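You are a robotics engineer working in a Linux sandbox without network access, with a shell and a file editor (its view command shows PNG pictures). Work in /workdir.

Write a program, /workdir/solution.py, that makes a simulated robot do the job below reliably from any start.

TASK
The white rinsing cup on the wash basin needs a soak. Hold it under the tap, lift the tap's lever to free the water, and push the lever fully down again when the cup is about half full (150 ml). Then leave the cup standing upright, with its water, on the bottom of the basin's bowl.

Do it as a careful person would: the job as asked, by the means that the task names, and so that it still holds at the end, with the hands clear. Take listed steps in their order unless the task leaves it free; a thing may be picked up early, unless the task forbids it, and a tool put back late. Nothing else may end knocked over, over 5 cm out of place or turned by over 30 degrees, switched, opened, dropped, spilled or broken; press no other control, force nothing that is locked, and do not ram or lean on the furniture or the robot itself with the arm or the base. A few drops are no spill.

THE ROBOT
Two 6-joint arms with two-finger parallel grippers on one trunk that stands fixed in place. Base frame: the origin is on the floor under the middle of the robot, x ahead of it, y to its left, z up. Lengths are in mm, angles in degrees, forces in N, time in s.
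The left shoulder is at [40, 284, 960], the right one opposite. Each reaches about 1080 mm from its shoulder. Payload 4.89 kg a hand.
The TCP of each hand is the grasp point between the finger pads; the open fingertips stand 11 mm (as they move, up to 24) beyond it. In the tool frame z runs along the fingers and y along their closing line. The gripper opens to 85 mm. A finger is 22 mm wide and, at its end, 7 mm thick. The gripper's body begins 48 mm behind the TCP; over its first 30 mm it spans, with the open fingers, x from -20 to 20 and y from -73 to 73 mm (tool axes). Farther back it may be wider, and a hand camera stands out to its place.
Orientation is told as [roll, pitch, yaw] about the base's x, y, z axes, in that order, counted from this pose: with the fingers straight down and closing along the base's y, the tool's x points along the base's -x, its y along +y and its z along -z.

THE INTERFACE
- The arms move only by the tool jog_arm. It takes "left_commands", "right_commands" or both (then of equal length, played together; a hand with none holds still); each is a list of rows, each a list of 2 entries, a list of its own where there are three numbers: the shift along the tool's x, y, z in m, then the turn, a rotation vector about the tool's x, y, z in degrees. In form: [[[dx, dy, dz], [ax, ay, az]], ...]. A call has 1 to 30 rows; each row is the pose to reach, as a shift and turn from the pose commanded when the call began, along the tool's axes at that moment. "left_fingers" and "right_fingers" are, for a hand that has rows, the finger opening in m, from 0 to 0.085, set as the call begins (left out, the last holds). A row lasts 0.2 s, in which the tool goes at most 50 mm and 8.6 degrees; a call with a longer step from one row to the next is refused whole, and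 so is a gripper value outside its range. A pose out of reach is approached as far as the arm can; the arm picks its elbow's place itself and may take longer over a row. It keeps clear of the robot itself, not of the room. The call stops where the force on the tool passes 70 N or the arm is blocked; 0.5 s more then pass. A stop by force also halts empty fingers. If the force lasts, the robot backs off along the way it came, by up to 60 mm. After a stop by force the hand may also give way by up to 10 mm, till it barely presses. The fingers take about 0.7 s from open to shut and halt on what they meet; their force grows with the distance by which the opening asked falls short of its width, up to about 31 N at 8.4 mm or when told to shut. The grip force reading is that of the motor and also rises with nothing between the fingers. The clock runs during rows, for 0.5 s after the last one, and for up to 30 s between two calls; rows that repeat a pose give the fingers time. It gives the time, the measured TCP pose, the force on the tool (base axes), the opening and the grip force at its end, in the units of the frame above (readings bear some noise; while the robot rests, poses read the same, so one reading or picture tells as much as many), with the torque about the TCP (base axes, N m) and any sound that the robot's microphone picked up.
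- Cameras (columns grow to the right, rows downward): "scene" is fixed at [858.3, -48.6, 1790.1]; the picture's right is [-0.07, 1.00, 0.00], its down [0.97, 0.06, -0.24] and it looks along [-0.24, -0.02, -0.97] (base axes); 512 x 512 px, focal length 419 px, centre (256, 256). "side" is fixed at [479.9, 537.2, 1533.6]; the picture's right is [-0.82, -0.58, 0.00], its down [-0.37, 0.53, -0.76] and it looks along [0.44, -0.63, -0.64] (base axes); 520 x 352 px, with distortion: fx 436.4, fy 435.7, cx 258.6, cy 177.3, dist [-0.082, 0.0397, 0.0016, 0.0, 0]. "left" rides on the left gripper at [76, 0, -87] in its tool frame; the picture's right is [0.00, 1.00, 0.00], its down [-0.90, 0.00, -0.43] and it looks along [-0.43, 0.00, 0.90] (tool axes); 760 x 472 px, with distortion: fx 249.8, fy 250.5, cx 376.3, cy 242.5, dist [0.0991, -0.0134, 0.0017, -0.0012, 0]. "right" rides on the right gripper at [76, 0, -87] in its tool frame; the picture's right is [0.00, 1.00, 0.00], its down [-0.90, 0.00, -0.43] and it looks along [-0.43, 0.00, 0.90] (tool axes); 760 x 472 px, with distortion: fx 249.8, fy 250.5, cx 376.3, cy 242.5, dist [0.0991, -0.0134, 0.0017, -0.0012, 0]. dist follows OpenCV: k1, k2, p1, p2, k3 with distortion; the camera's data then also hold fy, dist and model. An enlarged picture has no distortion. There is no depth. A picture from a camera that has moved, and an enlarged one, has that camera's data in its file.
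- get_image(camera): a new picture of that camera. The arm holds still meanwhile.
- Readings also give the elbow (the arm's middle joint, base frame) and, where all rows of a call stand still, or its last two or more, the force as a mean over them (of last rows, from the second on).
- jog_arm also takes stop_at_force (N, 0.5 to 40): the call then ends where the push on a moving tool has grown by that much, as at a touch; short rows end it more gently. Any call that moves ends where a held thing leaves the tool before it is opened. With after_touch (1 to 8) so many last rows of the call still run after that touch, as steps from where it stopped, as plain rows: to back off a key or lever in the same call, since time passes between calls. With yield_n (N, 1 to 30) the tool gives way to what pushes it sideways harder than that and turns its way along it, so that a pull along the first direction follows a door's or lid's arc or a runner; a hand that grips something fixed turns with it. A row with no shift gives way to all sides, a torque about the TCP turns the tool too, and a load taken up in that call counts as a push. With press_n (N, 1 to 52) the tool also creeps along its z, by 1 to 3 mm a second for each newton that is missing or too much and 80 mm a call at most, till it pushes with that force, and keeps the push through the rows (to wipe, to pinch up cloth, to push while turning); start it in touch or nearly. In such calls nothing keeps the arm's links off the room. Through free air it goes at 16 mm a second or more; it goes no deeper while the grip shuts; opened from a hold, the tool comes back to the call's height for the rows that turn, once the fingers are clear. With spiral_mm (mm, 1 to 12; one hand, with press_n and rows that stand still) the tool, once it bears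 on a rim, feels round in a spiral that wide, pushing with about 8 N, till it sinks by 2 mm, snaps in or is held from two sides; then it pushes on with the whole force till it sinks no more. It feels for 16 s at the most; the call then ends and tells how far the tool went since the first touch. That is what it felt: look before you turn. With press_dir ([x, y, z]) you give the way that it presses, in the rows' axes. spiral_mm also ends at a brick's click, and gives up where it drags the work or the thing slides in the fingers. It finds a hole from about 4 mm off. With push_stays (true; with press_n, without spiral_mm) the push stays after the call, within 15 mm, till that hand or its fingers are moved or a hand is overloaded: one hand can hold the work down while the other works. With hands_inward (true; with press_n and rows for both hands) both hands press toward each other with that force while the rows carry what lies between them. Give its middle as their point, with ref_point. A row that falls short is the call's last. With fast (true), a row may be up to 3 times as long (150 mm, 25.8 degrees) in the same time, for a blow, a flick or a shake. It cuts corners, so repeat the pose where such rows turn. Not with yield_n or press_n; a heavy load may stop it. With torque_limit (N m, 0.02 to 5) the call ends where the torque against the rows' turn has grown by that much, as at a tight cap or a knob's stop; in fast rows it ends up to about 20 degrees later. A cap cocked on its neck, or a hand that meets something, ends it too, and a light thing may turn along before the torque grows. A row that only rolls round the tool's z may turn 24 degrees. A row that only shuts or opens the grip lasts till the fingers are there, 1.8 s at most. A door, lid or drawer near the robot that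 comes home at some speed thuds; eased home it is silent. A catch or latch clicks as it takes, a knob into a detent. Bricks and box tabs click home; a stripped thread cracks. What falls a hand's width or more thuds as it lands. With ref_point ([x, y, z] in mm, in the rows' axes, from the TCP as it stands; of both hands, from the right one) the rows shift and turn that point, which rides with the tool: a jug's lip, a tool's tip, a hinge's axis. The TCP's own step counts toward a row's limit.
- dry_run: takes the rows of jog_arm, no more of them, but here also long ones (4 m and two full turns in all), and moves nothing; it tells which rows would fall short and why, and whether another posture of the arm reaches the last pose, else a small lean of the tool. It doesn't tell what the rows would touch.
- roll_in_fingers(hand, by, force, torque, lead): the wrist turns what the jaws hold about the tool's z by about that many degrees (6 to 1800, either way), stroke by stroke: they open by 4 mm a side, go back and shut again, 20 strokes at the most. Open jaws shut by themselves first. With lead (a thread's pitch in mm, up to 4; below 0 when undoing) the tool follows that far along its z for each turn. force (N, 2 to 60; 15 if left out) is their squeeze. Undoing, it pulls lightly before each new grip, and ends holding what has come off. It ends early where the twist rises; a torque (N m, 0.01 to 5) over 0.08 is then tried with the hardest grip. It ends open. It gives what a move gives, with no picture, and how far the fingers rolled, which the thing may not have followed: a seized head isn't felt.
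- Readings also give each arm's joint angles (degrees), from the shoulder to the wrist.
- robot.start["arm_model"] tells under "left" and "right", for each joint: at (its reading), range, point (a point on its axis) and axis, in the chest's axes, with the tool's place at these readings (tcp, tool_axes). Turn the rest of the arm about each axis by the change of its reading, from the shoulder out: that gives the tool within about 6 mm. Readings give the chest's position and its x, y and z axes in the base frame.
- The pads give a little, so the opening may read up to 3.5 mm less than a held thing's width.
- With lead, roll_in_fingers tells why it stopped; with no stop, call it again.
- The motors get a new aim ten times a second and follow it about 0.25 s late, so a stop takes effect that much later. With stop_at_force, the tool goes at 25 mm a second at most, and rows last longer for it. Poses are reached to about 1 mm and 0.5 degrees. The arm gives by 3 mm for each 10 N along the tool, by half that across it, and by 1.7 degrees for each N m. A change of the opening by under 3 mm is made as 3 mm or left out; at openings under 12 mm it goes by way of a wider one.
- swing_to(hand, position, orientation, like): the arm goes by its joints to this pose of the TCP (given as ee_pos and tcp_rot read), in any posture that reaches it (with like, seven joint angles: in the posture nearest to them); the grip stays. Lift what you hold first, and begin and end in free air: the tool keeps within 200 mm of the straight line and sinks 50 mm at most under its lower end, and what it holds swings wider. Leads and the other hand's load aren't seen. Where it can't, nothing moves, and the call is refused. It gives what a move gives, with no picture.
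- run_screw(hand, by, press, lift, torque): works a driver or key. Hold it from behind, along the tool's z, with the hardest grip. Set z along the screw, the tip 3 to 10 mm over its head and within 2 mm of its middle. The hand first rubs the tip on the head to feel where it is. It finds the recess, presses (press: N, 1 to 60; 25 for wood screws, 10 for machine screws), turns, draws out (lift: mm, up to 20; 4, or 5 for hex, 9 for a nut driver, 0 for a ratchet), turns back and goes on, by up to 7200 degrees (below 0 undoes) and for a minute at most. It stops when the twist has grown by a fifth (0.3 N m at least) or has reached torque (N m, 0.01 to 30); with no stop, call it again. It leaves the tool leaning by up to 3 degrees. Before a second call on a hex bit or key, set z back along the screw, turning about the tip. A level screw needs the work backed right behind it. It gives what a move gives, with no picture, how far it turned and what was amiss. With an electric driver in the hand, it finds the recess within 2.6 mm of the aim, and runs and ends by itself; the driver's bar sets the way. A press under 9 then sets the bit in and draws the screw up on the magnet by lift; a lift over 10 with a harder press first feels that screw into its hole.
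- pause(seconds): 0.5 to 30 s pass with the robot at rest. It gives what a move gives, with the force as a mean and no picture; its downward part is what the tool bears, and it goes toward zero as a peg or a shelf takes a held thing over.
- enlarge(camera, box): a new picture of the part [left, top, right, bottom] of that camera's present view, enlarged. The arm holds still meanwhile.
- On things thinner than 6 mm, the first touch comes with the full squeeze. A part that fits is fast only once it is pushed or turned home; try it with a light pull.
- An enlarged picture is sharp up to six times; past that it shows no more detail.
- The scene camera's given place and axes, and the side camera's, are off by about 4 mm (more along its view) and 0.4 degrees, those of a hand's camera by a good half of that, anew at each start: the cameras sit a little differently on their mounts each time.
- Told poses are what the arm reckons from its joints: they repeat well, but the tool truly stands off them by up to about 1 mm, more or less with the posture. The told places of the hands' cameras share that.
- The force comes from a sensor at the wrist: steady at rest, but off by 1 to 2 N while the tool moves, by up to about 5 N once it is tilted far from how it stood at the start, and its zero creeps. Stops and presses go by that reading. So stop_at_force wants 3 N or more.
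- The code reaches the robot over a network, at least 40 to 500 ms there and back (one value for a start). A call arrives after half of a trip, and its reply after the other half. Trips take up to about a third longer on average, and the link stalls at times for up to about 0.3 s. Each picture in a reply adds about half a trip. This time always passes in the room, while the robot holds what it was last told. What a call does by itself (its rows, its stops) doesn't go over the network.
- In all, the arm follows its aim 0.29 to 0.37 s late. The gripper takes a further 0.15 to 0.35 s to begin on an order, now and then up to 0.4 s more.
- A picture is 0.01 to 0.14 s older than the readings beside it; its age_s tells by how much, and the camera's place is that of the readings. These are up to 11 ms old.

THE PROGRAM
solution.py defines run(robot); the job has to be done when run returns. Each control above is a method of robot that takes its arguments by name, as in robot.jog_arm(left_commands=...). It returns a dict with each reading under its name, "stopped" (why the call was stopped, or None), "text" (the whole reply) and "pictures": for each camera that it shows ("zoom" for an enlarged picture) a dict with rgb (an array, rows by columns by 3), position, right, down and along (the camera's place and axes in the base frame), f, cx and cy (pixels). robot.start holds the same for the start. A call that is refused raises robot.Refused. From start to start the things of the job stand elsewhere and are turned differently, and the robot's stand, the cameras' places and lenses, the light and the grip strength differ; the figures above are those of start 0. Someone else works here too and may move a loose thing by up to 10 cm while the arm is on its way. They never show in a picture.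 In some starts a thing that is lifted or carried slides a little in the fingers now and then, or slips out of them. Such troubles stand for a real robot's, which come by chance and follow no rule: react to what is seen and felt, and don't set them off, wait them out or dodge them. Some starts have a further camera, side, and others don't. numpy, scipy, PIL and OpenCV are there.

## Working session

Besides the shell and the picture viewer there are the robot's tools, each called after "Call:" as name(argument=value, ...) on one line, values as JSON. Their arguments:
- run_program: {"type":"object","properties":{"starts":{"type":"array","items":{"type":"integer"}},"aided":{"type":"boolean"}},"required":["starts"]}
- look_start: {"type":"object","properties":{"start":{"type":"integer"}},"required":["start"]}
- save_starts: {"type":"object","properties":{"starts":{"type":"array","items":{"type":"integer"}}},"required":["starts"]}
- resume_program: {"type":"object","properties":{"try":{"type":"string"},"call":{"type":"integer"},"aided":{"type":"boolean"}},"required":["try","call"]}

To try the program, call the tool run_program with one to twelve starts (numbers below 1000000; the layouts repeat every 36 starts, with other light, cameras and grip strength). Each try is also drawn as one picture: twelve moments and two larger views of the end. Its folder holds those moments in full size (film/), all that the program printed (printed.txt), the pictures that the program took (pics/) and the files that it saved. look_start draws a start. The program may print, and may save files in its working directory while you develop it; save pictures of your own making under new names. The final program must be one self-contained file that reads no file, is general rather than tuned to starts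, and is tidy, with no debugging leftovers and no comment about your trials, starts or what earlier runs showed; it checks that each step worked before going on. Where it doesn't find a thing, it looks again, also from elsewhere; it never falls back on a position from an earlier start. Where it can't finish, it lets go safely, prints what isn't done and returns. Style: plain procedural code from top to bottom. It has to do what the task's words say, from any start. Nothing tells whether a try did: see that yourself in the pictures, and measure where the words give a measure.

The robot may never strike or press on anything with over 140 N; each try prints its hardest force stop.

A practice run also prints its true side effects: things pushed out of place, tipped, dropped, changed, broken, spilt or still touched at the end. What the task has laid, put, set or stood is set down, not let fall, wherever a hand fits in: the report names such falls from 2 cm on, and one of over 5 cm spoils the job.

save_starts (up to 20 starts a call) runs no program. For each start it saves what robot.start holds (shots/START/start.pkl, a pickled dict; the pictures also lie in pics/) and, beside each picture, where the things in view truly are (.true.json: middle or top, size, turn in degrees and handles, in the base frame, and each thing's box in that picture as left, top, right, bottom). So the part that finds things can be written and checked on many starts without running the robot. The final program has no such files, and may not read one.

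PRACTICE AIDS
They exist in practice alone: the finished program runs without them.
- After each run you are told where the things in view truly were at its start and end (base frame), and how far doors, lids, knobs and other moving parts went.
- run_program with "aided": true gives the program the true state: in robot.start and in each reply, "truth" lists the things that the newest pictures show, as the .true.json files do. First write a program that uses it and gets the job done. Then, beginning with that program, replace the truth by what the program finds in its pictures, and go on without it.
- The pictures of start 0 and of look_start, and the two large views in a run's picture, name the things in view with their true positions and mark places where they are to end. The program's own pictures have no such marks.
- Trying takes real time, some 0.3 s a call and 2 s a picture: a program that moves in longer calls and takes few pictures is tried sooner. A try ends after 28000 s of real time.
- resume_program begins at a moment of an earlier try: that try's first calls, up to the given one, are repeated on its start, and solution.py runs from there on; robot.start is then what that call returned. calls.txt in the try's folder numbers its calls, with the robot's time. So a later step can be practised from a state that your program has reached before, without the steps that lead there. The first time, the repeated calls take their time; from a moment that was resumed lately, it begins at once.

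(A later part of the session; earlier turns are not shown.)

View /workdir/v/a.png

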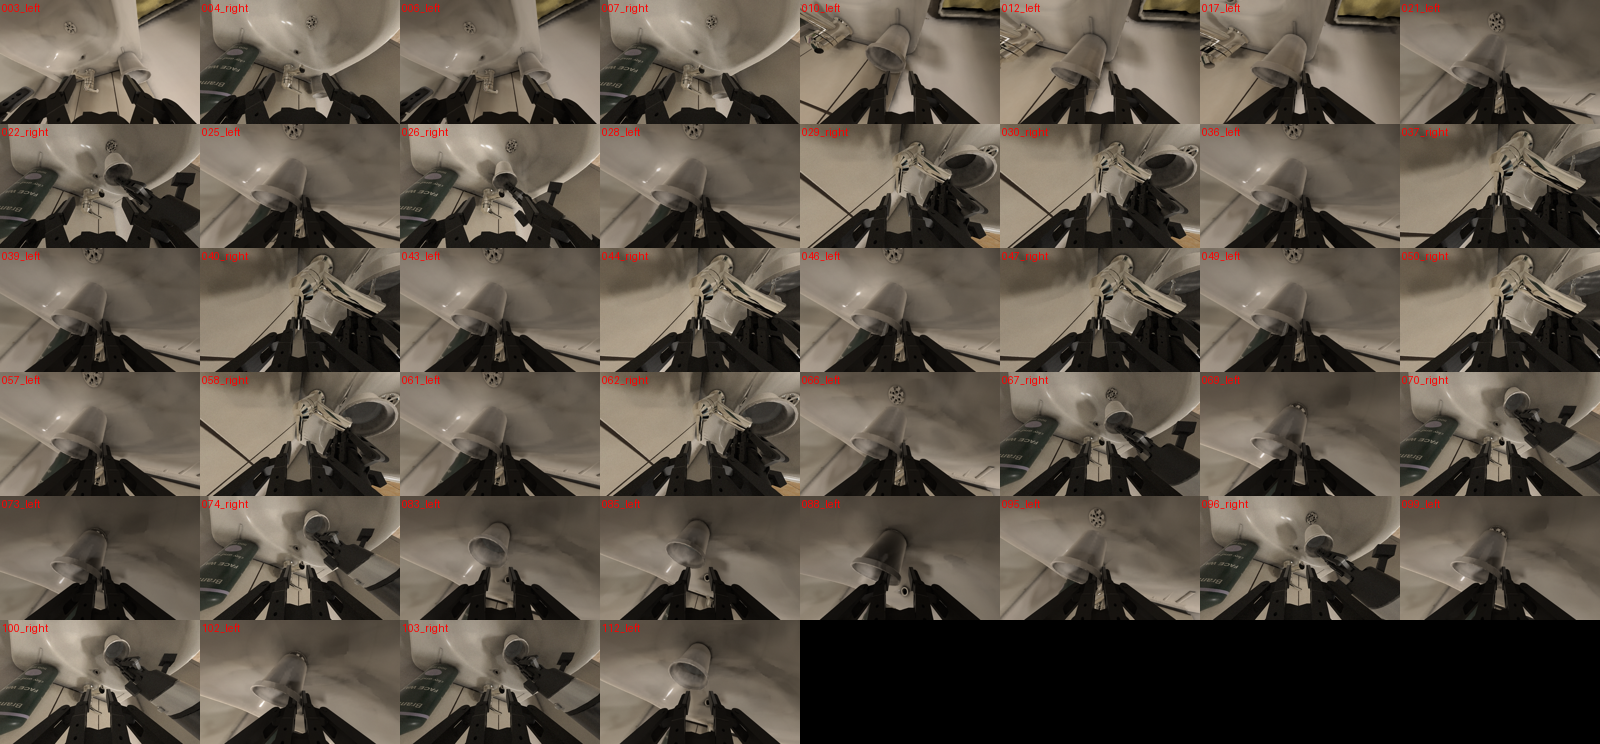

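Call:
run_program(starts=[192,193,194,195,197,198,199,200,201,202,203,204])

```text
start 192: the program ran to its end; ended at 84 s after 69 calls; force stops 0; side effects: none; picture: runs/045_start192/film.png
truly, at the start (base frame, mm): rinsing cup middle [975.0, 81.0, 868.0], turned -168.0 degrees; wash basin top [805.0, -47.0, 677.0], turned -90.0 degrees; face wash bottle pump middle [980.0, -217.0, 1048.0], slid to -0.0 (shut 0.0, open 14.0); foot spray can cap middle [483.0, -327.0, 745.0], turned -70.0 degrees; hair oil spray spray button middle [437.0, -299.0, 759.0], slid to -0.0 (shut 0.0, open 5.0); face wash bottle middle [986.0, -214.0, 920.0], turned -58.0 degrees; face mist bottle spray button middle [545.0, -462.0, 724.0], slid to -0.0 (shut 0.0, open 5.0); toothbrush middle [565.0, -376.0, 664.0], turned 94.0 degrees; toothbrush middle [545.0, -352.0, 664.0], turned 165.0 degrees; body spray can cap middle [410.0, -334.0, 713.0], turned 105.0 degrees; talc spray can cap middle [461.0, -409.0, 696.0], turned -90.0 degrees
truly, at the end (base frame, mm): rinsing cup middle [805.0, -48.0, 724.0], turned 161.0 degrees; wash basin top [805.0, -47.0, 677.0], turned -90.0 degrees; basin tap lever middle [984.0, -34.0, 914.0], turned to -0.0 degrees (shut 0.0, open 26.0); basin tap heat collar middle [988.0, -43.0, 889.0], turned to -1.9 degrees (shut -45.0, open 45.0); face wash bottle middle [986.0, -214.0, 920.0], turned -58.0 degrees; face wash bottle pump middle [980.0, -217.0, 1048.0], slid to -0.0 (shut 0.0, open 14.0)
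truly, parts that move: face wash bottle pump slides from 0 (shut) to 14 (open) mm: -0 at the start, -0 to -0 on the way, -0 at the end; hair oil spray spray button slides from 0 (shut) to 5 (open) mm: -0 at the start, -0 to -0 on the way, -0 at the end; face mist bottle spray button slides from 0 (shut) to 5 (open) mm: -0 at the start, -0 to -0 on the way, -0 at the end; basin tap lever turns from 0 (shut) to 26 (open) degrees: -0 at the start, -0 to 5.2 on the way, -0 at the end; basin tap heat collar turns from -45 (shut) to 45 (open) degrees: 0 at the start, -1.9 to 0 on the way, -1.9 at the end
Done: the tap is shut and the cup stands in the bowl with about 140 ml.

start 193: the program ran to its end; ended at 84 s after 75 calls; force stops 0; side effects: none; picture: runs/045_start193/film.png
truly, at the start (base frame, mm): rinsing cup middle [977.0, 30.0, 868.0], turned 89.0 degrees; wash basin top [805.0, -97.0, 677.0], turned -90.0 degrees; hair oil spray spray button middle [437.0, -349.0, 759.0], slid to -0.0 (shut 0.0, open 5.0)
truly, at the end (base frame, mm): rinsing cup middle [805.0, -96.0, 724.0], turned 63.0 degrees; wash basin top [805.0, -97.0, 677.0], turned -90.0 degrees; basin tap lever middle [984.0, -84.0, 914.0], turned to -0.0 degrees (shut 0.0, open 26.0); basin tap heat collar middle [988.0, -93.0, 889.0], turned to -2.2 degrees (shut -45.0, open 45.0); face wash bottle middle [986.0, -264.0, 920.0], turned -58.0 degrees; face wash bottle pump middle [980.0, -267.0, 1048.0], slid to -0.0 (shut 0.0, open 14.0)
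truly, parts that move: hair oil spray spray button slides from 0 (shut) to 5 (open) mm: -0 at the start, -0 to -0 on the way, -0 at the end; basin tap lever turns from 0 (shut) to 26 (open) degrees: -0 at the start, -0 to 4.9 on the way, -0 at the end; basin tap heat collar turns from -45 (shut) to 45 (open) degrees: 0 at the start, -2.2 to 0 on the way, -2.2 at the end; face wash bottle pump slides from 0 (shut) to 14 (open) mm: -0 at the start, -0 to -0 on the way, -0 at the end
Done: the tap is shut and the cup stands in the bowl with about 142 ml.

start 194: the program ran to its end; ended at 91 s after 71 calls; force stops 0; side effects: none; picture: runs/045_start194/film.png
truly, at the start (base frame, mm): rinsing cup middle [982.0, 133.0, 867.0], turned -90.0 degrees; wash basin top [805.0, -47.0, 677.0], turned -90.0 degrees; foot spray can cap middle [483.0, -327.0, 745.0], turned -70.0 degrees; face wash bottle pump middle [980.0, -217.0, 1048.0], slid to -0.0 (shut 0.0, open 14.0); hair oil spray spray button middle [437.0, -299.0, 759.0], slid to -0.0 (shut 0.0, open 5.0); face mist bottle spray button middle [545.0, -462.0, 724.0], slid to -0.0 (shut 0.0, open 5.0)
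truly, at the end (base frame, mm): rinsing cup middle [805.0, -47.0, 724.0], turned -114.0 degrees; wash basin top [805.0, -47.0, 677.0], turned -90.0 degrees; basin tap lever middle [984.0, -34.0, 914.0], turned to -0.0 degrees (shut 0.0, open 26.0); basin tap heat collar middle [988.0, -43.0, 889.0], turned to -2.1 degrees (shut -45.0, open 45.0); face wash bottle middle [986.0, -214.0, 920.0], turned -58.0 degrees; face wash bottle pump middle [980.0, -217.0, 1048.0], slid to -0.0 (shut 0.0, open 14.0)
truly, parts that move: face wash bottle pump slides from 0 (shut) to 14 (open) mm: -0 at the start, -0 to -0 on the way, -0 at the end; hair oil spray spray button slides from 0 (shut) to 5 (open) mm: -0 at the start, -0 to -0 on the way, -0 at the end; face mist bottle spray button slides from 0 (shut) to 5 (open) mm: -0 at the start, -0 to -0 on the way, -0 at the end; basin tap lever turns from 0 (shut) to 26 (open) degrees: -0 at the start, -0 to 5.4 on the way, -0 at the end; basin tap heat collar turns from -45 (shut) to 45 (open) degrees: 0 at the start, -2.1 to 0 on the way, -2.1 at the end; basin stop valve turns from 0 (shut) to 90 (open) degrees: 90 at the start, 90 to 90 on the way, 90 at the end
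Done: the tap is shut and the cup stands in the bowl with about 142 ml.

start 195: the program ran to its end; ended at 85 s after 69 calls; force stops 0; side effects: none; picture: runs/045_start195/film.png
truly, at the start (base frame, mm): rinsing cup middle [974.0, 192.0, 867.0], turned 115.0 degrees; wash basin top [805.0, 3.0, 677.0], turned -90.0 degrees; face wash bottle pump middle [980.0, -167.0, 1048.0], slid to -0.0 (shut 0.0, open 14.0); foot spray can cap middle [483.0, -277.0, 745.0], turned -70.0 degrees; hair oil spray spray button middle [437.0, -249.0, 759.0], slid to -0.0 (shut 0.0, open 5.0); face wash bottle middle [986.0, -164.0, 920.0], turned -58.0 degrees; face mist bottle spray button middle [545.0, -412.0, 724.0], slid to -0.0 (shut 0.0, open 5.0); toothbrush middle [545.0, -302.0, 664.0], turned 165.0 degrees; toothbrush middle [565.0, -326.0, 664.0], turned 94.0 degrees; body spray can cap middle [410.0, -284.0, 713.0], turned 105.0 degrees; toothbrush middle [514.0, -314.0, 664.0], turned -123.0 degrees; basin tap lever middle [985.0, 16.0, 914.0], turned to -0.0 degrees (shut 0.0, open 26.0); talc spray can cap middle [461.0, -359.0, 696.0], turned -90.0 degrees; toothbrush middle [548.0, -354.0, 664.0], turned 22.0 degrees; toothbrush middle [516.0, -346.0, 664.0], turned -50.0 degrees; basin tap heat collar middle [988.0, 7.0, 889.0], turned to 0.0 degrees (shut -45.0, open 45.0)
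truly, at the end (base frame, mm): rinsing cup middle [805.0, 2.0, 724.0], turned 85.0 degrees; wash basin top [805.0, 3.0, 677.0], turned -90.0 degrees; basin tap lever middle [984.0, 16.0, 914.0], turned to 0.0 degrees (shut 0.0, open 26.0); basin tap heat collar middle [988.0, 7.0, 889.0], turned to -2.9 degrees (shut -45.0, open 45.0); face wash bottle middle [986.0, -164.0, 920.0], turned -58.0 degrees; face wash bottle pump middle [980.0, -167.0, 1048.0], slid to -0.0 (shut 0.0, open 14.0)
truly, parts that move: face wash bottle pump slides from 0 (shut) to 14 (open) mm: -0 at the start, -0 to -0 on the way, -0 at the end; hair oil spray spray button slides from 0 (shut) to 5 (open) mm: -0 at the start, -0 to -0 on the way, -0 at the end; face mist bottle spray button slides from 0 (shut) to 5 (open) mm: -0 at the start, -0 to -0 on the way, -0 at the end; basin tap lever turns from 0 (shut) to 26 (open) degrees: -0 at the start, -0 to 5.4 on the way, 0 at the end; basin tap heat collar turns from -45 (shut) to 45 (open) degrees: 0 at the start, -2.9 to 0 on the way, -2.9 at the end; basin stop valve turns from 0 (shut) to 90 (open) degrees: 90 at the start, 90 to 90 on the way, 90 at the end
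Done: the tap is shut and the cup stands in the bowl with about 146 ml.

start 197: the program ran to its end; ended at 84 s after 72 calls; force stops 0; side effects: none; picture: runs/045_start197/film.png
truly, at the start (base frame, mm): rinsing cup middle [1000.0, 132.0, 868.0], turned -10.0 degrees; wash basin top [805.0, 3.0, 677.0], turned -90.0 degrees; hair oil spray spray button middle [437.0, -249.0, 759.0], slid to -0.0 (shut 0.0, open 5.0); foot spray can cap middle [483.0, -277.0, 745.0], turned -70.0 degrees; body spray can cap middle [410.0, -284.0, 713.0], turned 105.0 degrees; sheen spray can cap middle [300.0, -279.0, 735.0], turned 155.0 degrees; face mist bottle spray button middle [545.0, -412.0, 724.0], slid to -0.0 (shut 0.0, open 5.0); talc spray can cap middle [461.0, -359.0, 696.0], turned -90.0 degrees
truly, at the end (base frame, mm): rinsing cup middle [805.0, 3.0, 724.0], turned -40.0 degrees; wash basin top [805.0, 3.0, 677.0], turned -90.0 degrees; basin tap lever middle [984.0, 16.0, 914.0], turned to -0.0 degrees (shut 0.0, open 26.0); basin tap heat collar middle [988.0, 7.0, 889.0], turned to -2.4 degrees (shut -45.0, open 45.0); face wash bottle middle [986.0, -164.0, 920.0], turned -58.0 degrees; face wash bottle pump middle [980.0, -167.0, 1048.0], slid to -0.0 (shut 0.0, open 14.0)
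truly, parts that move: hair oil spray spray button slides from 0 (shut) to 5 (open) mm: -0 at the start, -0 to -0 on the way, -0 at the end; face mist bottle spray button slides from 0 (shut) to 5 (open) mm: -0 at the start, -0 to -0 on the way, -0 at the end; basin tap lever turns from 0 (shut) to 26 (open) degrees: -0 at the start, -0 to 5.4 on the way, -0 at the end; basin tap heat collar turns from -45 (shut) to 45 (open) degrees: 0 at the start, -2.4 to 0 on the way, -2.4 at the end; face wash bottle pump slides from 0 (shut) to 14 (open) mm: -0 at the start, -0 to -0 on the way, -0 at the end
Done: the tap is shut and the cup stands in the bowl with about 153 ml.

start 198: the program ran to its end; ended at 86 s after 75 calls; force stops 0; side effects: none; picture: runs/045_start198/film.png
truly, at the start (base frame, mm): rinsing cup middle [984.0, 86.0, 868.0], turned -33.0 degrees; wash basin top [805.0, -47.0, 677.0], turned -90.0 degrees; foot spray can cap middle [483.0, -327.0, 745.0], turned -70.0 degrees; hair oil spray spray button middle [437.0, -299.0, 759.0], slid to -0.0 (shut 0.0, open 5.0); body spray can cap middle [410.0, -334.0, 713.0], turned 105.0 degrees; face mist bottle spray button middle [545.0, -462.0, 724.0], slid to -0.0 (shut 0.0, open 5.0); talc spray can cap middle [461.0, -409.0, 696.0], turned -90.0 degrees; sheen spray can cap middle [300.0, -329.0, 735.0], turned 155.0 degrees
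truly, at the end (base frame, mm): rinsing cup middle [805.0, -46.0, 724.0], turned -65.0 degrees; wash basin top [805.0, -47.0, 677.0], turned -90.0 degrees; basin tap lever middle [984.0, -34.0, 914.0], turned to 0.0 degrees (shut 0.0, open 26.0); basin tap heat collar middle [988.0, -43.0, 889.0], turned to -2.9 degrees (shut -45.0, open 45.0); face wash bottle middle [986.0, -214.0, 920.0], turned -58.0 degrees; face wash bottle pump middle [980.0, -217.0, 1048.0], slid to -0.0 (shut 0.0, open 14.0)
truly, parts that move: hair oil spray spray button slides from 0 (shut) to 5 (open) mm: -0 at the start, -0 to -0 on the way, -0 at the end; face mist bottle spray button slides from 0 (shut) to 5 (open) mm: -0 at the start, -0 to -0 on the way, -0 at the end; basin tap lever turns from 0 (shut) to 26 (open) degrees: -0 at the start, -0 to 5.2 on the way, 0 at the end; basin tap heat collar turns from -45 (shut) to 45 (open) degrees: 0 at the start, -2.9 to 0 on the way, -2.9 at the end; face wash bottle pump slides from 0 (shut) to 14 (open) mm: -0 at the start, -0 to -0 on the way, -0 at the end
Done: the tap is shut and the cup stands in the bowl with about 147 ml.

start 199: the program ran to its end; ended at 82 s after 69 calls; force stops 0; side effects: none; picture: runs/045_start199/film.png
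truly, at the start (base frame, mm): rinsing cup middle [981.0, 195.0, 867.0], turned -133.0 degrees; wash basin top [805.0, 3.0, 677.0], turned -90.0 degrees; hair oil spray spray button middle [438.0, -249.0, 759.0], slid to -0.0 (shut 0.0, open 5.0); foot spray can cap middle [483.0, -277.0, 745.0], turned -70.0 degrees; body spray can cap middle [410.0, -284.0, 713.0], turned 105.0 degrees; sheen spray can cap middle [301.0, -279.0, 735.0], turned 155.0 degrees; talc spray can cap middle [461.0, -359.0, 696.0], turned -90.0 degrees; face mist bottle spray button middle [545.0, -412.0, 724.0], slid to -0.0 (shut 0.0, open 5.0); toothbrush middle [545.0, -301.0, 664.0], turned 165.0 degrees; toothbrush middle [514.0, -314.0, 664.0], turned -123.0 degrees; toothbrush middle [566.0, -326.0, 664.0], turned 94.0 degrees; face wash bottle pump middle [980.0, -167.0, 1048.0], slid to -0.0 (shut 0.0, open 14.0)
truly, at the end (base frame, mm): rinsing cup middle [805.0, 3.0, 724.0], turned -163.0 degrees; wash basin top [805.0, 3.0, 677.0], turned -90.0 degrees; basin tap lever middle [984.0, 16.0, 914.0], turned to -0.0 degrees (shut 0.0, open 26.0); basin tap heat collar middle [988.0, 7.0, 889.0], turned to -2.5 degrees (shut -45.0, open 45.0); face wash bottle middle [986.0, -164.0, 920.0], turned -58.0 degrees; face wash bottle pump middle [980.0, -167.0, 1048.0], slid to -0.0 (shut 0.0, open 14.0)
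truly, parts that move: hair oil spray spray button slides from 0 (shut) to 5 (open) mm: -0 at the start, -0 to -0 on the way, -0 at the end; face mist bottle spray button slides from 0 (shut) to 5 (open) mm: -0 at the start, -0 to -0 on the way, -0 at the end; face wash bottle pump slides from 0 (shut) to 14 (open) mm: -0 at the start, -0 to -0 on the way, -0 at the end; basin tap lever turns from 0 (shut) to 26 (open) degrees: -0 at the start, -0 to 5.3 on the way, -0 at the end; basin tap heat collar turns from -45 (shut) to 45 (open) degrees: 0 at the start, -2.5 to 0.1 on the way, -2.5 at the end
Done: the tap is shut and the cup stands in the bowl with about 138 ml.

start 200: the program ran to its end; ended at 94 s after 69 calls; force stops 0; side effects: none; picture: runs/045_start200/film.png
truly, at the start (base frame, mm): rinsing cup middle [1000.0, 133.0, 868.0], turned 84.0 degrees; wash basin top [805.0, -47.0, 677.0], turned -90.0 degrees; hair oil spray spray button middle [438.0, -299.0, 759.0], slid to -0.0 (shut 0.0, open 5.0); foot spray can cap middle [483.0, -327.0, 745.0], turned -70.0 degrees
truly, at the end (base frame, mm): rinsing cup middle [805.0, -48.0, 724.0], turned 54.0 degrees; wash basin top [805.0, -47.0, 677.0], turned -90.0 degrees; basin tap lever middle [984.0, -34.0, 914.0], turned to -0.0 degrees (shut 0.0, open 26.0); basin tap heat collar middle [988.0, -43.0, 889.0], turned to -3.0 degrees (shut -45.0, open 45.0); face wash bottle middle [986.0, -214.0, 920.0], turned -58.0 degrees; face wash bottle pump middle [980.0, -217.0, 1048.0], slid to -0.0 (shut 0.0, open 14.0)
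truly, parts that move: hair oil spray spray button slides from 0 (shut) to 5 (open) mm: -0 at the start, -0 to -0 on the way, -0 at the end; basin tap lever turns from 0 (shut) to 26 (open) degrees: -0 at the start, -0 to 5 on the way, -0 at the end; basin tap heat collar turns from -45 (shut) to 45 (open) degrees: 0 at the start, -3 to 0 on the way, -3 at the end; face wash bottle pump slides from 0 (shut) to 14 (open) mm: -0 at the start, -0 to -0 on the way, -0 at the end
Done: the tap is shut and the cup stands in the bowl with about 147 ml.

start 201: the program ran to its end; ended at 92 s after 66 calls; force stops 0; side effects: none; picture: runs/045_start201/film.png
truly, at the start (base frame, mm): rinsing cup middle [995.0, 116.0, 868.0], turned 22.0 degrees; wash basin top [805.0, -47.0, 677.0], turned -90.0 degrees; hair oil spray spray button middle [438.0, -299.0, 759.0], slid to -0.0 (shut 0.0, open 5.0); foot spray can cap middle [483.0, -327.0, 745.0], turned -70.0 degrees
truly, at the end (base frame, mm): rinsing cup middle [805.0, -47.0, 724.0], turned -10.0 degrees; wash basin top [805.0, -47.0, 677.0], turned -90.0 degrees; basin tap lever middle [984.0, -34.0, 914.0], turned to -0.0 degrees (shut 0.0, open 26.0); basin tap heat collar middle [988.0, -43.0, 889.0], turned to -3.1 degrees (shut -45.0, open 45.0); face wash bottle middle [986.0, -214.0, 920.0], turned -58.0 degrees; face wash bottle pump middle [980.0, -217.0, 1048.0], slid to -0.0 (shut 0.0, open 14.0)
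truly, parts that move: hair oil spray spray button slides from 0 (shut) to 5 (open) mm: -0 at the start, -0 to -0 on the way, -0 at the end; basin tap lever turns from 0 (shut) to 26 (open) degrees: -0 at the start, -0 to 5.5 on the way, -0 at the end; basin tap heat collar turns from -45 (shut) to 45 (open) degrees: 0 at the start, -3.1 to 0 on the way, -3.1 at the end; face wash bottle pump slides from 0 (shut) to 14 (open) mm: -0 at the start, -0 to -0 on the way, -0 at the end
Done: the tap is shut and the cup stands in the bowl with about 146 ml.

start 202: the program ran to its end; ended at 85 s after 72 calls; force stops 0; side effects: none; picture: runs/045_start202/film.png
truly, at the start (base frame, mm): rinsing cup middle [997.0, 74.0, 868.0], turned -56.0 degrees; wash basin top [805.0, -47.0, 677.0], turned -90.0 degrees; face wash bottle pump middle [980.0, -217.0, 1048.0], slid to -0.0 (shut 0.0, open 14.0); foot spray can cap middle [483.0, -327.0, 745.0], turned -70.0 degrees; face wash bottle middle [986.0, -214.0, 920.0], turned -58.0 degrees; face mist bottle spray button middle [545.0, -462.0, 724.0], slid to -0.0 (shut 0.0, open 5.0); hair oil spray spray button middle [437.0, -299.0, 759.0], slid to -0.0 (shut 0.0, open 5.0); toothbrush middle [565.0, -376.0, 664.0], turned 94.0 degrees; toothbrush middle [545.0, -352.0, 664.0], turned 165.0 degrees
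truly, at the end (base frame, mm): rinsing cup middle [805.0, -47.0, 724.0], turned -88.0 degrees; wash basin top [805.0, -47.0, 677.0], turned -90.0 degrees; basin tap lever middle [984.0, -34.0, 914.0], turned to -0.0 degrees (shut 0.0, open 26.0); basin tap heat collar middle [988.0, -43.0, 889.0], turned to -3.4 degrees (shut -45.0, open 45.0); face wash bottle middle [986.0, -214.0, 920.0], turned -58.0 degrees; face wash bottle pump middle [980.0, -217.0, 1048.0], slid to -0.0 (shut 0.0, open 14.0)
truly, parts that move: face wash bottle pump slides from 0 (shut) to 14 (open) mm: -0 at the start, -0 to -0 on the way, -0 at the end; face mist bottle spray button slides from 0 (shut) to 5 (open) mm: -0 at the start, -0 to -0 on the way, -0 at the end; hair oil spray spray button slides from 0 (shut) to 5 (open) mm: -0 at the start, -0 to -0 on the way, -0 at the end; basin tap lever turns from 0 (shut) to 26 (open) degrees: -0 at the start, -0 to 5.2 on the way, -0 at the end; basin tap heat collar turns from -45 (shut) to 45 (open) degrees: 0 at the start, -3.4 to 0 on the way, -3.4 at the end; basin stop valve turns from 0 (shut) to 90 (open) degrees: 90 at the start, 90 to 90 on the way, 90 at the end
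Done: the tap is shut and the cup stands in the bowl with about 144 ml.

start 203: the program ran to its end; ended at 93 s after 69 calls; force stops 0; side effects: none; picture: runs/045_start203/film.png
truly, at the start (base frame, mm): rinsing cup middle [990.0, 36.0, 868.0], turned -110.0 degrees; wash basin top [805.0, -47.0, 677.0], turned -90.0 degrees; hair oil spray spray button middle [437.0, -299.0, 759.0], slid to -0.0 (shut 0.0, open 5.0); foot spray can cap middle [483.0, -327.0, 745.0], turned -70.0 degrees; body spray can cap middle [410.0, -334.0, 713.0], turned 105.0 degrees; sheen spray can cap middle [300.0, -329.0, 735.0], turned 155.0 degrees
truly, at the end (base frame, mm): rinsing cup middle [805.0, -47.0, 724.0], turned -143.0 degrees; wash basin top [805.0, -47.0, 677.0], turned -90.0 degrees; basin tap lever middle [984.0, -34.0, 914.0], turned to -0.0 degrees (shut 0.0, open 26.0); basin tap heat collar middle [988.0, -43.0, 889.0], turned to -3.1 degrees (shut -45.0, open 45.0); face wash bottle middle [986.0, -214.0, 920.0], turned -58.0 degrees; face wash bottle pump middle [980.0, -217.0, 1048.0], slid to -0.0 (shut 0.0, open 14.0)
truly, parts that move: hair oil spray spray button slides from 0 (shut) to 5 (open) mm: -0 at the start, -0 to -0 on the way, -0 at the end; basin tap lever turns from 0 (shut) to 26 (open) degrees: -0 at the start, -0 to 4.9 on the way, -0 at the end; basin tap heat collar turns from -45 (shut) to 45 (open) degrees: 0 at the start, -3.1 to 0 on the way, -3.1 at the end; face wash bottle pump slides from 0 (shut) to 14 (open) mm: -0 at the start, -0 to -0 on the way, -0 at the end; basin stop valve turns from 0 (shut) to 90 (open) degrees: 90 at the start, 90 to 90 on the way, 90 at the end
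Done: the tap is shut and the cup stands in the bowl with about 149 ml.

start 204: the program ran to its end; ended at 84 s after 69 calls; force stops 0; side effects: none; picture: runs/045_start204/film.png
truly, at the start (base frame, mm): rinsing cup middle [982.0, 62.0, 868.0], turned 10.0 degrees; wash basin top [805.0, -47.0, 677.0], turned -90.0 degrees; hair oil spray spray button middle [437.0, -299.0, 759.0], slid to -0.0 (shut 0.0, open 5.0); foot spray can cap middle [483.0, -327.0, 745.0], turned -70.0 degrees
truly, at the end (base frame, mm): rinsing cup middle [805.0, -48.0, 724.0], turned -22.0 degrees; wash basin top [805.0, -47.0, 677.0], turned -90.0 degrees; basin tap lever middle [984.0, -34.0, 914.0], turned to -0.0 degrees (shut 0.0, open 26.0); basin tap heat collar middle [988.0, -43.0, 889.0], turned to -2.0 degrees (shut -45.0, open 45.0); face wash bottle middle [986.0, -214.0, 920.0], turned -58.0 degrees; face wash bottle pump middle [980.0, -217.0, 1048.0], slid to -0.0 (shut 0.0, open 14.0)
truly, parts that move: hair oil spray spray button slides from 0 (shut) to 5 (open) mm: -0 at the start, -0 to -0 on the way, -0 at the end; basin tap lever turns from 0 (shut) to 26 (open) degrees: -0 at the start, -0 to 5.2 on the way, -0 at the end; basin tap heat collar turns from -45 (shut) to 45 (open) degrees: 0 at the start, -2 to 0 on the way, -2 at the end; face wash bottle pump slides from 0 (shut) to 14 (open) mm: -0 at the start, -0 to -0 on the way, -0 at the end
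Done: the tap is shut and the cup stands in the bowl with about 144 ml.
```

```bash
cd /workdir; cmp solution.py dev/main_v8.py && echo same
```

```text
same
```

Call:
run_program(starts=[205,592,628,664,700,736,100003,250017,431999,555555,777001,999999])

```text
start 205: the program ran to its end; ended at 94 s after 69 calls; force stops 0; side effects: none; picture: runs/046_start205/film.png
truly, at the start (base frame, mm): rinsing cup middle [980.0, 156.0, 867.0], turned -90.0 degrees; wash basin top [805.0, -47.0, 677.0], turned -90.0 degrees; hair oil spray spray button middle [437.0, -299.0, 759.0], slid to -0.0 (shut 0.0, open 5.0); foot spray can cap middle [483.0, -327.0, 745.0], turned -70.0 degrees
truly, at the end (base frame, mm): rinsing cup middle [805.0, -48.0, 724.0], turned -120.0 degrees; wash basin top [805.0, -47.0, 677.0], turned -90.0 degrees; basin tap lever middle [984.0, -34.0, 914.0], turned to -0.0 degrees (shut 0.0, open 26.0); basin tap heat collar middle [988.0, -43.0, 889.0], turned to -3.2 degrees (shut -45.0, open 45.0); face wash bottle middle [986.0, -214.0, 920.0], turned -58.0 degrees; face wash bottle pump middle [980.0, -217.0, 1048.0], slid to -0.0 (shut 0.0, open 14.0)
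truly, parts that move: hair oil spray spray button slides from 0 (shut) to 5 (open) mm: -0 at the start, -0 to -0 on the way, -0 at the end; basin tap lever turns from 0 (shut) to 26 (open) degrees: -0 at the start, -0 to 5.2 on the way, -0 at the end; basin tap heat collar turns from -45 (shut) to 45 (open) degrees: 0 at the start, -3.2 to 0 on the way, -3.2 at the end; face wash bottle pump slides from 0 (shut) to 14 (open) mm: -0 at the start, -0 to -0 on the way, -0 at the end
Done: the tap is shut and the cup stands in the bowl with about 147 ml.

start 592: the program ran to its end; ended at 145 s after 72 calls; force stops 0; side effects: none; picture: runs/046_start592/film.png
truly, at the start (base frame, mm): rinsing cup middle [678.0, -706.0, 868.0], turned -82.0 degrees; wash basin top [501.0, -638.0, 677.0], turned -135.0 degrees
truly, at the end (base frame, mm): rinsing cup middle [501.0, -637.0, 724.0], turned -126.0 degrees; wash basin top [501.0, -638.0, 677.0], turned -135.0 degrees; basin tap lever middle [638.0, -755.0, 914.0], turned to -0.0 degrees (shut 0.0, open 26.0); basin tap heat collar middle [633.0, -764.0, 889.0], turned to 1.6 degrees (shut -45.0, open 45.0); face wash bottle middle [510.0, -883.0, 920.0], turned -103.0 degrees; face wash bottle pump middle [504.0, -881.0, 1048.0], slid to -0.0 (shut 0.0, open 14.0)
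truly, parts that move: basin tap lever turns from 0 (shut) to 26 (open) degrees: -0 at the start, -0 to 5.4 on the way, -0 at the end; basin tap heat collar turns from -45 (shut) to 45 (open) degrees: -0 at the start, -0 to 1.7 on the way, 1.6 at the end; face wash bottle pump slides from 0 (shut) to 14 (open) mm: -0 at the start, -0 to -0 on the way, -0 at the end; basin stop valve turns from 0 (shut) to 90 (open) degrees: 90 at the start, 90 to 90 on the way, 90 at the end
Done: the tap is shut and the cup stands in the bowl with about 159 ml.

start 628: the program ran to its end; ended at 110 s after 65 calls; force stops 0; side effects: none; picture: runs/046_start628/film.png
truly, at the start (base frame, mm): rinsing cup middle [678.0, -706.0, 868.0], turned -82.0 degrees; wash basin top [501.0, -638.0, 677.0], turned -135.0 degrees; hair oil spray spray button middle [63.0, -555.0, 759.0], slid to -0.0 (shut 0.0, open 5.0)
truly, at the end (base frame, mm): rinsing cup middle [500.0, -637.0, 724.0], turned -127.0 degrees; wash basin top [501.0, -638.0, 677.0], turned -135.0 degrees; basin tap lever middle [638.0, -755.0, 914.0], turned to -0.0 degrees (shut 0.0, open 26.0); basin tap heat collar middle [633.0, -764.0, 889.0], turned to 2.0 degrees (shut -45.0, open 45.0); face wash bottle middle [510.0, -883.0, 920.0], turned -103.0 degrees; face wash bottle pump middle [504.0, -881.0, 1048.0], slid to -0.0 (shut 0.0, open 14.0)
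truly, parts that move: hair oil spray spray button slides from 0 (shut) to 5 (open) mm: -0 at the start, -0 to -0 on the way, -0 at the end; basin tap lever turns from 0 (shut) to 26 (open) degrees: -0 at the start, -0 to 4.6 on the way, -0 at the end; basin tap heat collar turns from -45 (shut) to 45 (open) degrees: -0 at the start, -0 to 2 on the way, 2 at the end; face wash bottle pump slides from 0 (shut) to 14 (open) mm: -0 at the start, -0 to -0 on the way, -0 at the end
Done: the tap is shut and the cup stands in the bowl with about 151 ml.

start 664: the program ran to its end; ended at 107 s after 57 calls; force stops 0; side effects: none; picture: runs/046_start664/film.png
truly, at the start (base frame, mm): rinsing cup middle [678.0, -706.0, 868.0], turned -82.0 degrees; wash basin top [501.0, -638.0, 677.0], turned -135.0 degrees; hair oil spray spray button middle [63.0, -555.0, 759.0], slid to -0.0 (shut 0.0, open 5.0)
truly, at the end (base frame, mm): rinsing cup middle [500.0, -638.0, 724.0], turned -126.0 degrees; wash basin top [501.0, -638.0, 677.0], turned -135.0 degrees; basin tap lever middle [638.0, -755.0, 914.0], turned to -0.0 degrees (shut 0.0, open 26.0); basin tap heat collar middle [633.0, -764.0, 889.0], turned to 2.2 degrees (shut -45.0, open 45.0); face wash bottle middle [510.0, -883.0, 920.0], turned -103.0 degrees; face wash bottle pump middle [504.0, -881.0, 1048.0], slid to -0.0 (shut 0.0, open 14.0)
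truly, parts that move: hair oil spray spray button slides from 0 (shut) to 5 (open) mm: -0 at the start, -0 to -0 on the way, -0 at the end; basin tap lever turns from 0 (shut) to 26 (open) degrees: -0 at the start, -0 to 6.5 on the way, -0 at the end; basin tap heat collar turns from -45 (shut) to 45 (open) degrees: -0 at the start, -0 to 2.2 on the way, 2.2 at the end; face wash bottle pump slides from 0 (shut) to 14 (open) mm: -0 at the start, -0 to -0 on the way, -0 at the end
Done: the tap is shut and the cup stands in the bowl with about 149 ml.

start 700: the program ran to its end; ended at 150 s after 74 calls; force stops 0; side effects: none; picture: runs/046_start700/film.png
truly, at the start (base frame, mm): rinsing cup middle [678.0, -706.0, 868.0], turned -82.0 degrees; wash basin top [501.0, -638.0, 677.0], turned -135.0 degrees; hair oil spray spray button middle [63.0, -555.0, 759.0], slid to -0.0 (shut 0.0, open 5.0)
truly, at the end (base frame, mm): rinsing cup middle [500.0, -637.0, 724.0], turned -125.0 degrees; wash basin top [501.0, -638.0, 677.0], turned -135.0 degrees; basin tap lever middle [638.0, -755.0, 914.0], turned to -0.0 degrees (shut 0.0, open 26.0); basin tap heat collar middle [633.0, -764.0, 889.0], turned to 2.2 degrees (shut -45.0, open 45.0); face wash bottle middle [510.0, -883.0, 920.0], turned -103.0 degrees; face wash bottle pump middle [504.0, -881.0, 1048.0], slid to -0.0 (shut 0.0, open 14.0)
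truly, parts that move: hair oil spray spray button slides from 0 (shut) to 5 (open) mm: -0 at the start, -0 to -0 on the way, -0 at the end; basin tap lever turns from 0 (shut) to 26 (open) degrees: -0 at the start, -0 to 4.4 on the way, -0 at the end; basin tap heat collar turns from -45 (shut) to 45 (open) degrees: -0 at the start, -0 to 2.2 on the way, 2.2 at the end; face wash bottle pump slides from 0 (shut) to 14 (open) mm: -0 at the start, -0 to -0 on the way, -0 at the end
Done: the tap is shut and the cup stands in the bowl with about 153 ml.

start 736: the program ran to its end; ended at 106 s after 59 calls; force stops 0; side effects: none; picture: runs/046_start736/film.png
truly, at the start (base frame, mm): rinsing cup middle [678.0, -706.0, 868.0], turned -82.0 degrees; wash basin top [501.0, -638.0, 677.0], turned -135.0 degrees; hair oil spray spray button middle [63.0, -555.0, 759.0], slid to -0.0 (shut 0.0, open 5.0)
truly, at the end (base frame, mm): rinsing cup middle [500.0, -638.0, 724.0], turned -128.0 degrees; wash basin top [501.0, -638.0, 677.0], turned -135.0 degrees; basin tap lever middle [638.0, -755.0, 914.0], turned to -0.0 degrees (shut 0.0, open 26.0); basin tap heat collar middle [633.0, -764.0, 889.0], turned to 2.4 degrees (shut -45.0, open 45.0); face wash bottle middle [510.0, -883.0, 920.0], turned -103.0 degrees; face wash bottle pump middle [504.0, -881.0, 1048.0], slid to -0.0 (shut 0.0, open 14.0)
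truly, parts that move: hair oil spray spray button slides from 0 (shut) to 5 (open) mm: -0 at the start, -0 to -0 on the way, -0 at the end; basin tap lever turns from 0 (shut) to 26 (open) degrees: -0 at the start, -0 to 5.9 on the way, -0 at the end; basin tap heat collar turns from -45 (shut) to 45 (open) degrees: -0 at the start, -0 to 2.5 on the way, 2.4 at the end; face wash bottle pump slides from 0 (shut) to 14 (open) mm: -0 at the start, -0 to -0 on the way, -0 at the end
Done: the tap is shut and the cup stands in the bowl with about 147 ml.

start 100003: the program ran to its end; ended at 110 s after 63 calls; force stops 0; side effects: none; picture: runs/046_start100003/film.png
truly, at the start (base frame, mm): rinsing cup middle [993.0, 123.0, 868.0], turned -153.0 degrees; wash basin top [805.0, -47.0, 677.0], turned -90.0 degrees; face wash bottle pump middle [980.0, -217.0, 1048.0], slid to -0.0 (shut 0.0, open 14.0); foot spray can cap middle [483.0, -327.0, 745.0], turned -70.0 degrees; hair oil spray spray button middle [437.0, -299.0, 759.0], slid to -0.0 (shut 0.0, open 5.0); face wash bottle middle [986.0, -214.0, 920.0], turned -58.0 degrees
truly, at the end (base frame, mm): rinsing cup middle [805.0, -46.0, 724.0], turned 177.0 degrees; wash basin top [805.0, -47.0, 677.0], turned -90.0 degrees; basin tap lever middle [984.0, -34.0, 914.0], turned to -0.0 degrees (shut 0.0, open 26.0); basin tap heat collar middle [988.0, -43.0, 889.0], turned to -2.2 degrees (shut -45.0, open 45.0); face wash bottle middle [986.0, -214.0, 920.0], turned -58.0 degrees; face wash bottle pump middle [980.0, -217.0, 1048.0], slid to -0.0 (shut 0.0, open 14.0)
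truly, parts that move: face wash bottle pump slides from 0 (shut) to 14 (open) mm: -0 at the start, -0 to -0 on the way, -0 at the end; hair oil spray spray button slides from 0 (shut) to 5 (open) mm: -0 at the start, -0 to -0 on the way, -0 at the end; basin tap lever turns from 0 (shut) to 26 (open) degrees: -0 at the start, -0 to 5.3 on the way, -0 at the end; basin tap heat collar turns from -45 (shut) to 45 (open) degrees: 0 at the start, -2.2 to 0 on the way, -2.2 at the end
Done: the tap is shut and the cup stands in the bowl with about 147 ml.

start 250017: the program ran to its end; ended at 94 s after 71 calls; force stops 0; side effects: none; picture: runs/046_start250017/film.png
truly, at the start (base frame, mm): rinsing cup middle [971.0, 44.0, 868.0], turned -80.0 degrees; wash basin top [805.0, -47.0, 677.0], turned -90.0 degrees; foot spray can cap middle [483.0, -327.0, 745.0], turned -70.0 degrees; hair oil spray spray button middle [437.0, -299.0, 759.0], slid to -0.0 (shut 0.0, open 5.0); face wash bottle pump middle [980.0, -217.0, 1048.0], slid to -0.0 (shut 0.0, open 14.0); face mist bottle spray button middle [545.0, -462.0, 724.0], slid to -0.0 (shut 0.0, open 5.0); body spray can cap middle [410.0, -334.0, 713.0], turned 105.0 degrees; toothbrush middle [545.0, -352.0, 664.0], turned 165.0 degrees; toothbrush middle [565.0, -376.0, 664.0], turned 94.0 degrees; face wash bottle middle [986.0, -214.0, 920.0], turned -58.0 degrees; talc spray can cap middle [461.0, -409.0, 696.0], turned -90.0 degrees; toothbrush middle [514.0, -364.0, 664.0], turned -123.0 degrees; toothbrush middle [548.0, -404.0, 664.0], turned 22.0 degrees; toothbrush middle [516.0, -396.0, 664.0], turned -50.0 degrees; foot spray can middle [483.0, -327.0, 649.0], turned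 -70.0 degrees; setting spray can cap middle [456.0, -520.0, 719.0], turned -130.0 degrees
truly, at the end (base frame, mm): rinsing cup middle [805.0, -47.0, 724.0], turned -112.0 degrees; wash basin top [805.0, -47.0, 677.0], turned -90.0 degrees; basin tap lever middle [984.0, -34.0, 914.0], turned to 0.0 degrees (shut 0.0, open 26.0); basin tap heat collar middle [988.0, -43.0, 889.0], turned to -2.8 degrees (shut -45.0, open 45.0); face wash bottle middle [986.0, -214.0, 920.0], turned -58.0 degrees; face wash bottle pump middle [980.0, -217.0, 1048.0], slid to -0.0 (shut 0.0, open 14.0)
truly, parts that move: hair oil spray spray button slides from 0 (shut) to 5 (open) mm: -0 at the start, -0 to -0 on the way, -0 at the end; face wash bottle pump slides from 0 (shut) to 14 (open) mm: -0 at the start, -0 to -0 on the way, -0 at the end; face mist bottle spray button slides from 0 (shut) to 5 (open) mm: -0 at the start, -0 to -0 on the way, -0 at the end; basin tap lever turns from 0 (shut) to 26 (open) degrees: -0 at the start, -0 to 5.2 on the way, 0 at the end; basin tap heat collar turns from -45 (shut) to 45 (open) degrees: 0 at the start, -2.8 to 0 on the way, -2.8 at the end
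Done: the tap is shut and the cup stands in the bowl with about 149 ml.

start 431999: the program ran to its end; ended at 101 s after 63 calls; force stops 0; side effects: none; picture: runs/046_start431999/film.png
truly, at the start (base frame, mm): rinsing cup middle [975.0, 176.0, 867.0], turned 99.0 degrees; wash basin top [805.0, 3.0, 677.0], turned -90.0 degrees; hair oil spray spray button middle [437.0, -249.0, 759.0], slid to -0.0 (shut 0.0, open 5.0); foot spray can cap middle [483.0, -277.0, 745.0], turned -70.0 degrees; body spray can cap middle [410.0, -284.0, 713.0], turned 105.0 degrees; sheen spray can cap middle [300.0, -279.0, 735.0], turned 155.0 degrees; face mist bottle spray button middle [545.0, -412.0, 724.0], slid to -0.0 (shut 0.0, open 5.0); talc spray can cap middle [461.0, -359.0, 696.0], turned -90.0 degrees
truly, at the end (base frame, mm): rinsing cup middle [805.0, 2.0, 724.0], turned 69.0 degrees; wash basin top [805.0, 3.0, 677.0], turned -90.0 degrees; basin tap lever middle [984.0, 16.0, 914.0], turned to -0.0 degrees (shut 0.0, open 26.0); basin tap heat collar middle [988.0, 7.0, 889.0], turned to -2.3 degrees (shut -45.0, open 45.0); face wash bottle middle [986.0, -164.0, 920.0], turned -58.0 degrees; face wash bottle pump middle [980.0, -167.0, 1048.0], slid to -0.0 (shut 0.0, open 14.0)
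truly, parts that move: hair oil spray spray button slides from 0 (shut) to 5 (open) mm: -0 at the start, -0 to -0 on the way, -0 at the end; face mist bottle spray button slides from 0 (shut) to 5 (open) mm: -0 at the start, -0 to -0 on the way, -0 at the end; basin tap lever turns from 0 (shut) to 26 (open) degrees: -0 at the start, -0 to 5.4 on the way, -0 at the end; basin tap heat collar turns from -45 (shut) to 45 (open) degrees: 0 at the start, -2.3 to 0.1 on the way, -2.3 at the end; face wash bottle pump slides from 0 (shut) to 14 (open) mm: -0 at the start, -0 to -0 on the way, -0 at the end
Done: the tap is shut and the cup stands in the bowl with about 140 ml.

start 555555: the program ran to its end; ended at 99 s after 63 calls; force stops 0; side effects: none; picture: runs/046_start555555/film.png
truly, at the start (base frame, mm): rinsing cup middle [984.0, -71.0, 868.0], turned -90.0 degrees; wash basin top [805.0, -147.0, 677.0], turned -90.0 degrees; foot spray can cap middle [483.0, -427.0, 745.0], turned -70.0 degrees; hair oil spray spray button middle [437.0, -399.0, 759.0], slid to -0.0 (shut 0.0, open 5.0); body spray can cap middle [410.0, -434.0, 713.0], turned 105.0 degrees; face mist bottle spray button middle [545.0, -562.0, 724.0], slid to -0.0 (shut 0.0, open 5.0); toothbrush middle [545.0, -452.0, 664.0], turned 165.0 degrees; talc spray can cap middle [461.0, -509.0, 696.0], turned -90.0 degrees; toothbrush middle [514.0, -464.0, 664.0], turned -123.0 degrees; toothbrush middle [565.0, -476.0, 664.0], turned 94.0 degrees; sheen spray can cap middle [300.0, -429.0, 735.0], turned 155.0 degrees
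truly, at the end (base frame, mm): rinsing cup middle [805.0, -147.0, 724.0], turned -121.0 degrees; wash basin top [805.0, -147.0, 677.0], turned -90.0 degrees; basin tap lever middle [984.0, -134.0, 914.0], turned to 0.0 degrees (shut 0.0, open 26.0); basin tap heat collar middle [988.0, -143.0, 889.0], turned to -3.3 degrees (shut -45.0, open 45.0); face wash bottle middle [986.0, -314.0, 920.0], turned -58.0 degrees
truly, parts that move: hair oil spray spray button slides from 0 (shut) to 5 (open) mm: -0 at the start, -0 to -0 on the way, -0 at the end; face mist bottle spray button slides from 0 (shut) to 5 (open) mm: -0 at the start, -0 to -0 on the way, -0 at the end; basin tap lever turns from 0 (shut) to 26 (open) degrees: 0.6 at the start, -0 to 6 on the way, 0 at the end; basin tap heat collar turns from -45 (shut) to 45 (open) degrees: -0.1 at the start, -3.3 to -0.1 on the way, -3.3 at the end; face wash bottle pump slides from 0 (shut) to 14 (open) mm: -0 at the start, -0 to -0 on the way, -0 at the end; basin stop valve turns from 0 (shut) to 90 (open) degrees: 90 at the start, 90 to 90 on the way, 90 at the end
Done: the tap is shut and the cup stands in the bowl with about 135 ml.

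start 777001: the program ran to its end; ended at 97 s after 69 calls; force stops 0; side effects: none; picture: runs/046_start777001/film.png
truly, at the start (base frame, mm): rinsing cup middle [977.0, 30.0, 868.0], turned 89.0 degrees; wash basin top [805.0, -97.0, 677.0], turned -90.0 degrees; hair oil spray spray button middle [437.0, -349.0, 759.0], slid to -0.0 (shut 0.0, open 5.0); foot spray can cap middle [483.0, -377.0, 745.0], turned -70.0 degrees; body spray can cap middle [410.0, -384.0, 713.0], turned 105.0 degrees; sheen spray can cap middle [300.0, -379.0, 735.0], turned 155.0 degrees
truly, at the end (base frame, mm): rinsing cup middle [805.0, -98.0, 724.0], turned 58.0 degrees; wash basin top [805.0, -97.0, 677.0], turned -90.0 degrees; basin tap lever middle [984.0, -84.0, 914.0], turned to -0.0 degrees (shut 0.0, open 26.0); basin tap heat collar middle [988.0, -93.0, 889.0], turned to -3.1 degrees (shut -45.0, open 45.0); face wash bottle middle [986.0, -264.0, 920.0], turned -58.0 degrees; face wash bottle pump middle [980.0, -267.0, 1048.0], slid to -0.0 (shut 0.0, open 14.0)
truly, parts that move: hair oil spray spray button slides from 0 (shut) to 5 (open) mm: -0 at the start, -0 to -0 on the way, -0 at the end; basin tap lever turns from 0 (shut) to 26 (open) degrees: -0 at the start, -0 to 4.6 on the way, -0 at the end; basin tap heat collar turns from -45 (shut) to 45 (open) degrees: 0 at the start, -3.1 to 0 on the way, -3.1 at the end; face wash bottle pump slides from 0 (shut) to 14 (open) mm: -0 at the start, -0 to -0 on the way, -0 at the end
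Done: the tap is shut and the cup stands in the bowl with about 144 ml.

start 999999: the program ran to its end; ended at 95 s after 78 calls; force stops 0; side effects: none; picture: runs/046_start999999/film.png
truly, at the start (base frame, mm): rinsing cup middle [981.0, 89.0, 868.0], turned 6.0 degrees; wash basin top [805.0, -47.0, 677.0], turned -90.0 degrees; hair oil spray spray button middle [437.0, -299.0, 759.0], slid to -0.0 (shut 0.0, open 5.0); foot spray can cap middle [483.0, -327.0, 745.0], turned -70.0 degrees; body spray can cap middle [410.0, -334.0, 713.0], turned 105.0 degrees
truly, at the end (base frame, mm): rinsing cup middle [805.0, -46.0, 724.0], turned -24.0 degrees; wash basin top [805.0, -47.0, 677.0], turned -90.0 degrees; basin tap lever middle [984.0, -34.0, 914.0], turned to -0.0 degrees (shut 0.0, open 26.0); basin tap heat collar middle [988.0, -43.0, 889.0], turned to -1.2 degrees (shut -45.0, open 45.0); face wash bottle middle [986.0, -214.0, 920.0], turned -58.0 degrees; face wash bottle pump middle [980.0, -217.0, 1048.0], slid to -0.0 (shut 0.0, open 14.0)
truly, parts that move: hair oil spray spray button slides from 0 (shut) to 5 (open) mm: -0 at the start, -0 to -0 on the way, -0 at the end; basin tap lever turns from 0 (shut) to 26 (open) degrees: -0 at the start, -0 to 4 on the way, -0 at the end; basin tap heat collar turns from -45 (shut) to 45 (open) degrees: 0 at the start, -1.2 to 0.9 on the way, -1.2 at the end; face wash bottle pump slides from 0 (shut) to 14 (open) mm: -0 at the start, -0 to -0 on the way, -0 at the end
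Done: the tap is shut and the cup stands in the bowl with about 149 ml.
```

```bash
cd /workdir; cmp solution.py dev/main_v8.py && echo same; grep -nE "open\(|pickle|truth|imwrite|\.save|start [0-9]|TODO" solution.py; for r in runs/04[3-6]_start*; do n=$(awk '{printf "%s", substr($4,1,1)}' $r/calls.txt); case $n in *jjpjjjgj) [ $(grep -o jjpjjjg <<<$n | wc -l) -gt 1 ] && echo "$r twice stood";; *) echo "$r ${n: -26}";; esac; done; cat runs/04[3-6]_start*/printed.txt | grep -o "about [0-9]* ml" | sort -k2 -n | sed -n '1p;$p'
python3 - <<'E'
import glob
from PIL import Image,ImageDraw
D=sorted(glob.glob('/workdir/runs/04[456]_start*'));B=Image.new('RGB',(9*170,4*170))
for k,d in enumerate(D):
    p=sorted(glob.glob(d+'/pics/*.png'))[-1]
    im=Image.open(p).convert('RGB').crop((220,60,460,300)).resize((170,170)).point(lambda v:255*(v/255)**.7);ImageDraw.Draw(im).text((4,4),d.split('_')[-1],fill=(255,0,0));B.paste(im,(k%9*170,k//9*170))
B.save('/workdir/v/ends.png')
E
```

```text
same
runs/043_start520 gjgjgjgjgjjpjjjgjjjjjpjjpj
runs/043_start556 twice stood
runs/044_start182 twice stood
runs/046_start592 gjgjgjgjgjjpjjjgjjjjjpjjpj
runs/046_start628 twice stood
runs/046_start664 twice stood
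runs/046_start700 gjgjgjgjgjjpjjjgjjjjjpjjpj
runs/046_start736 twice stood
about 133 ml
about 159 ml
```

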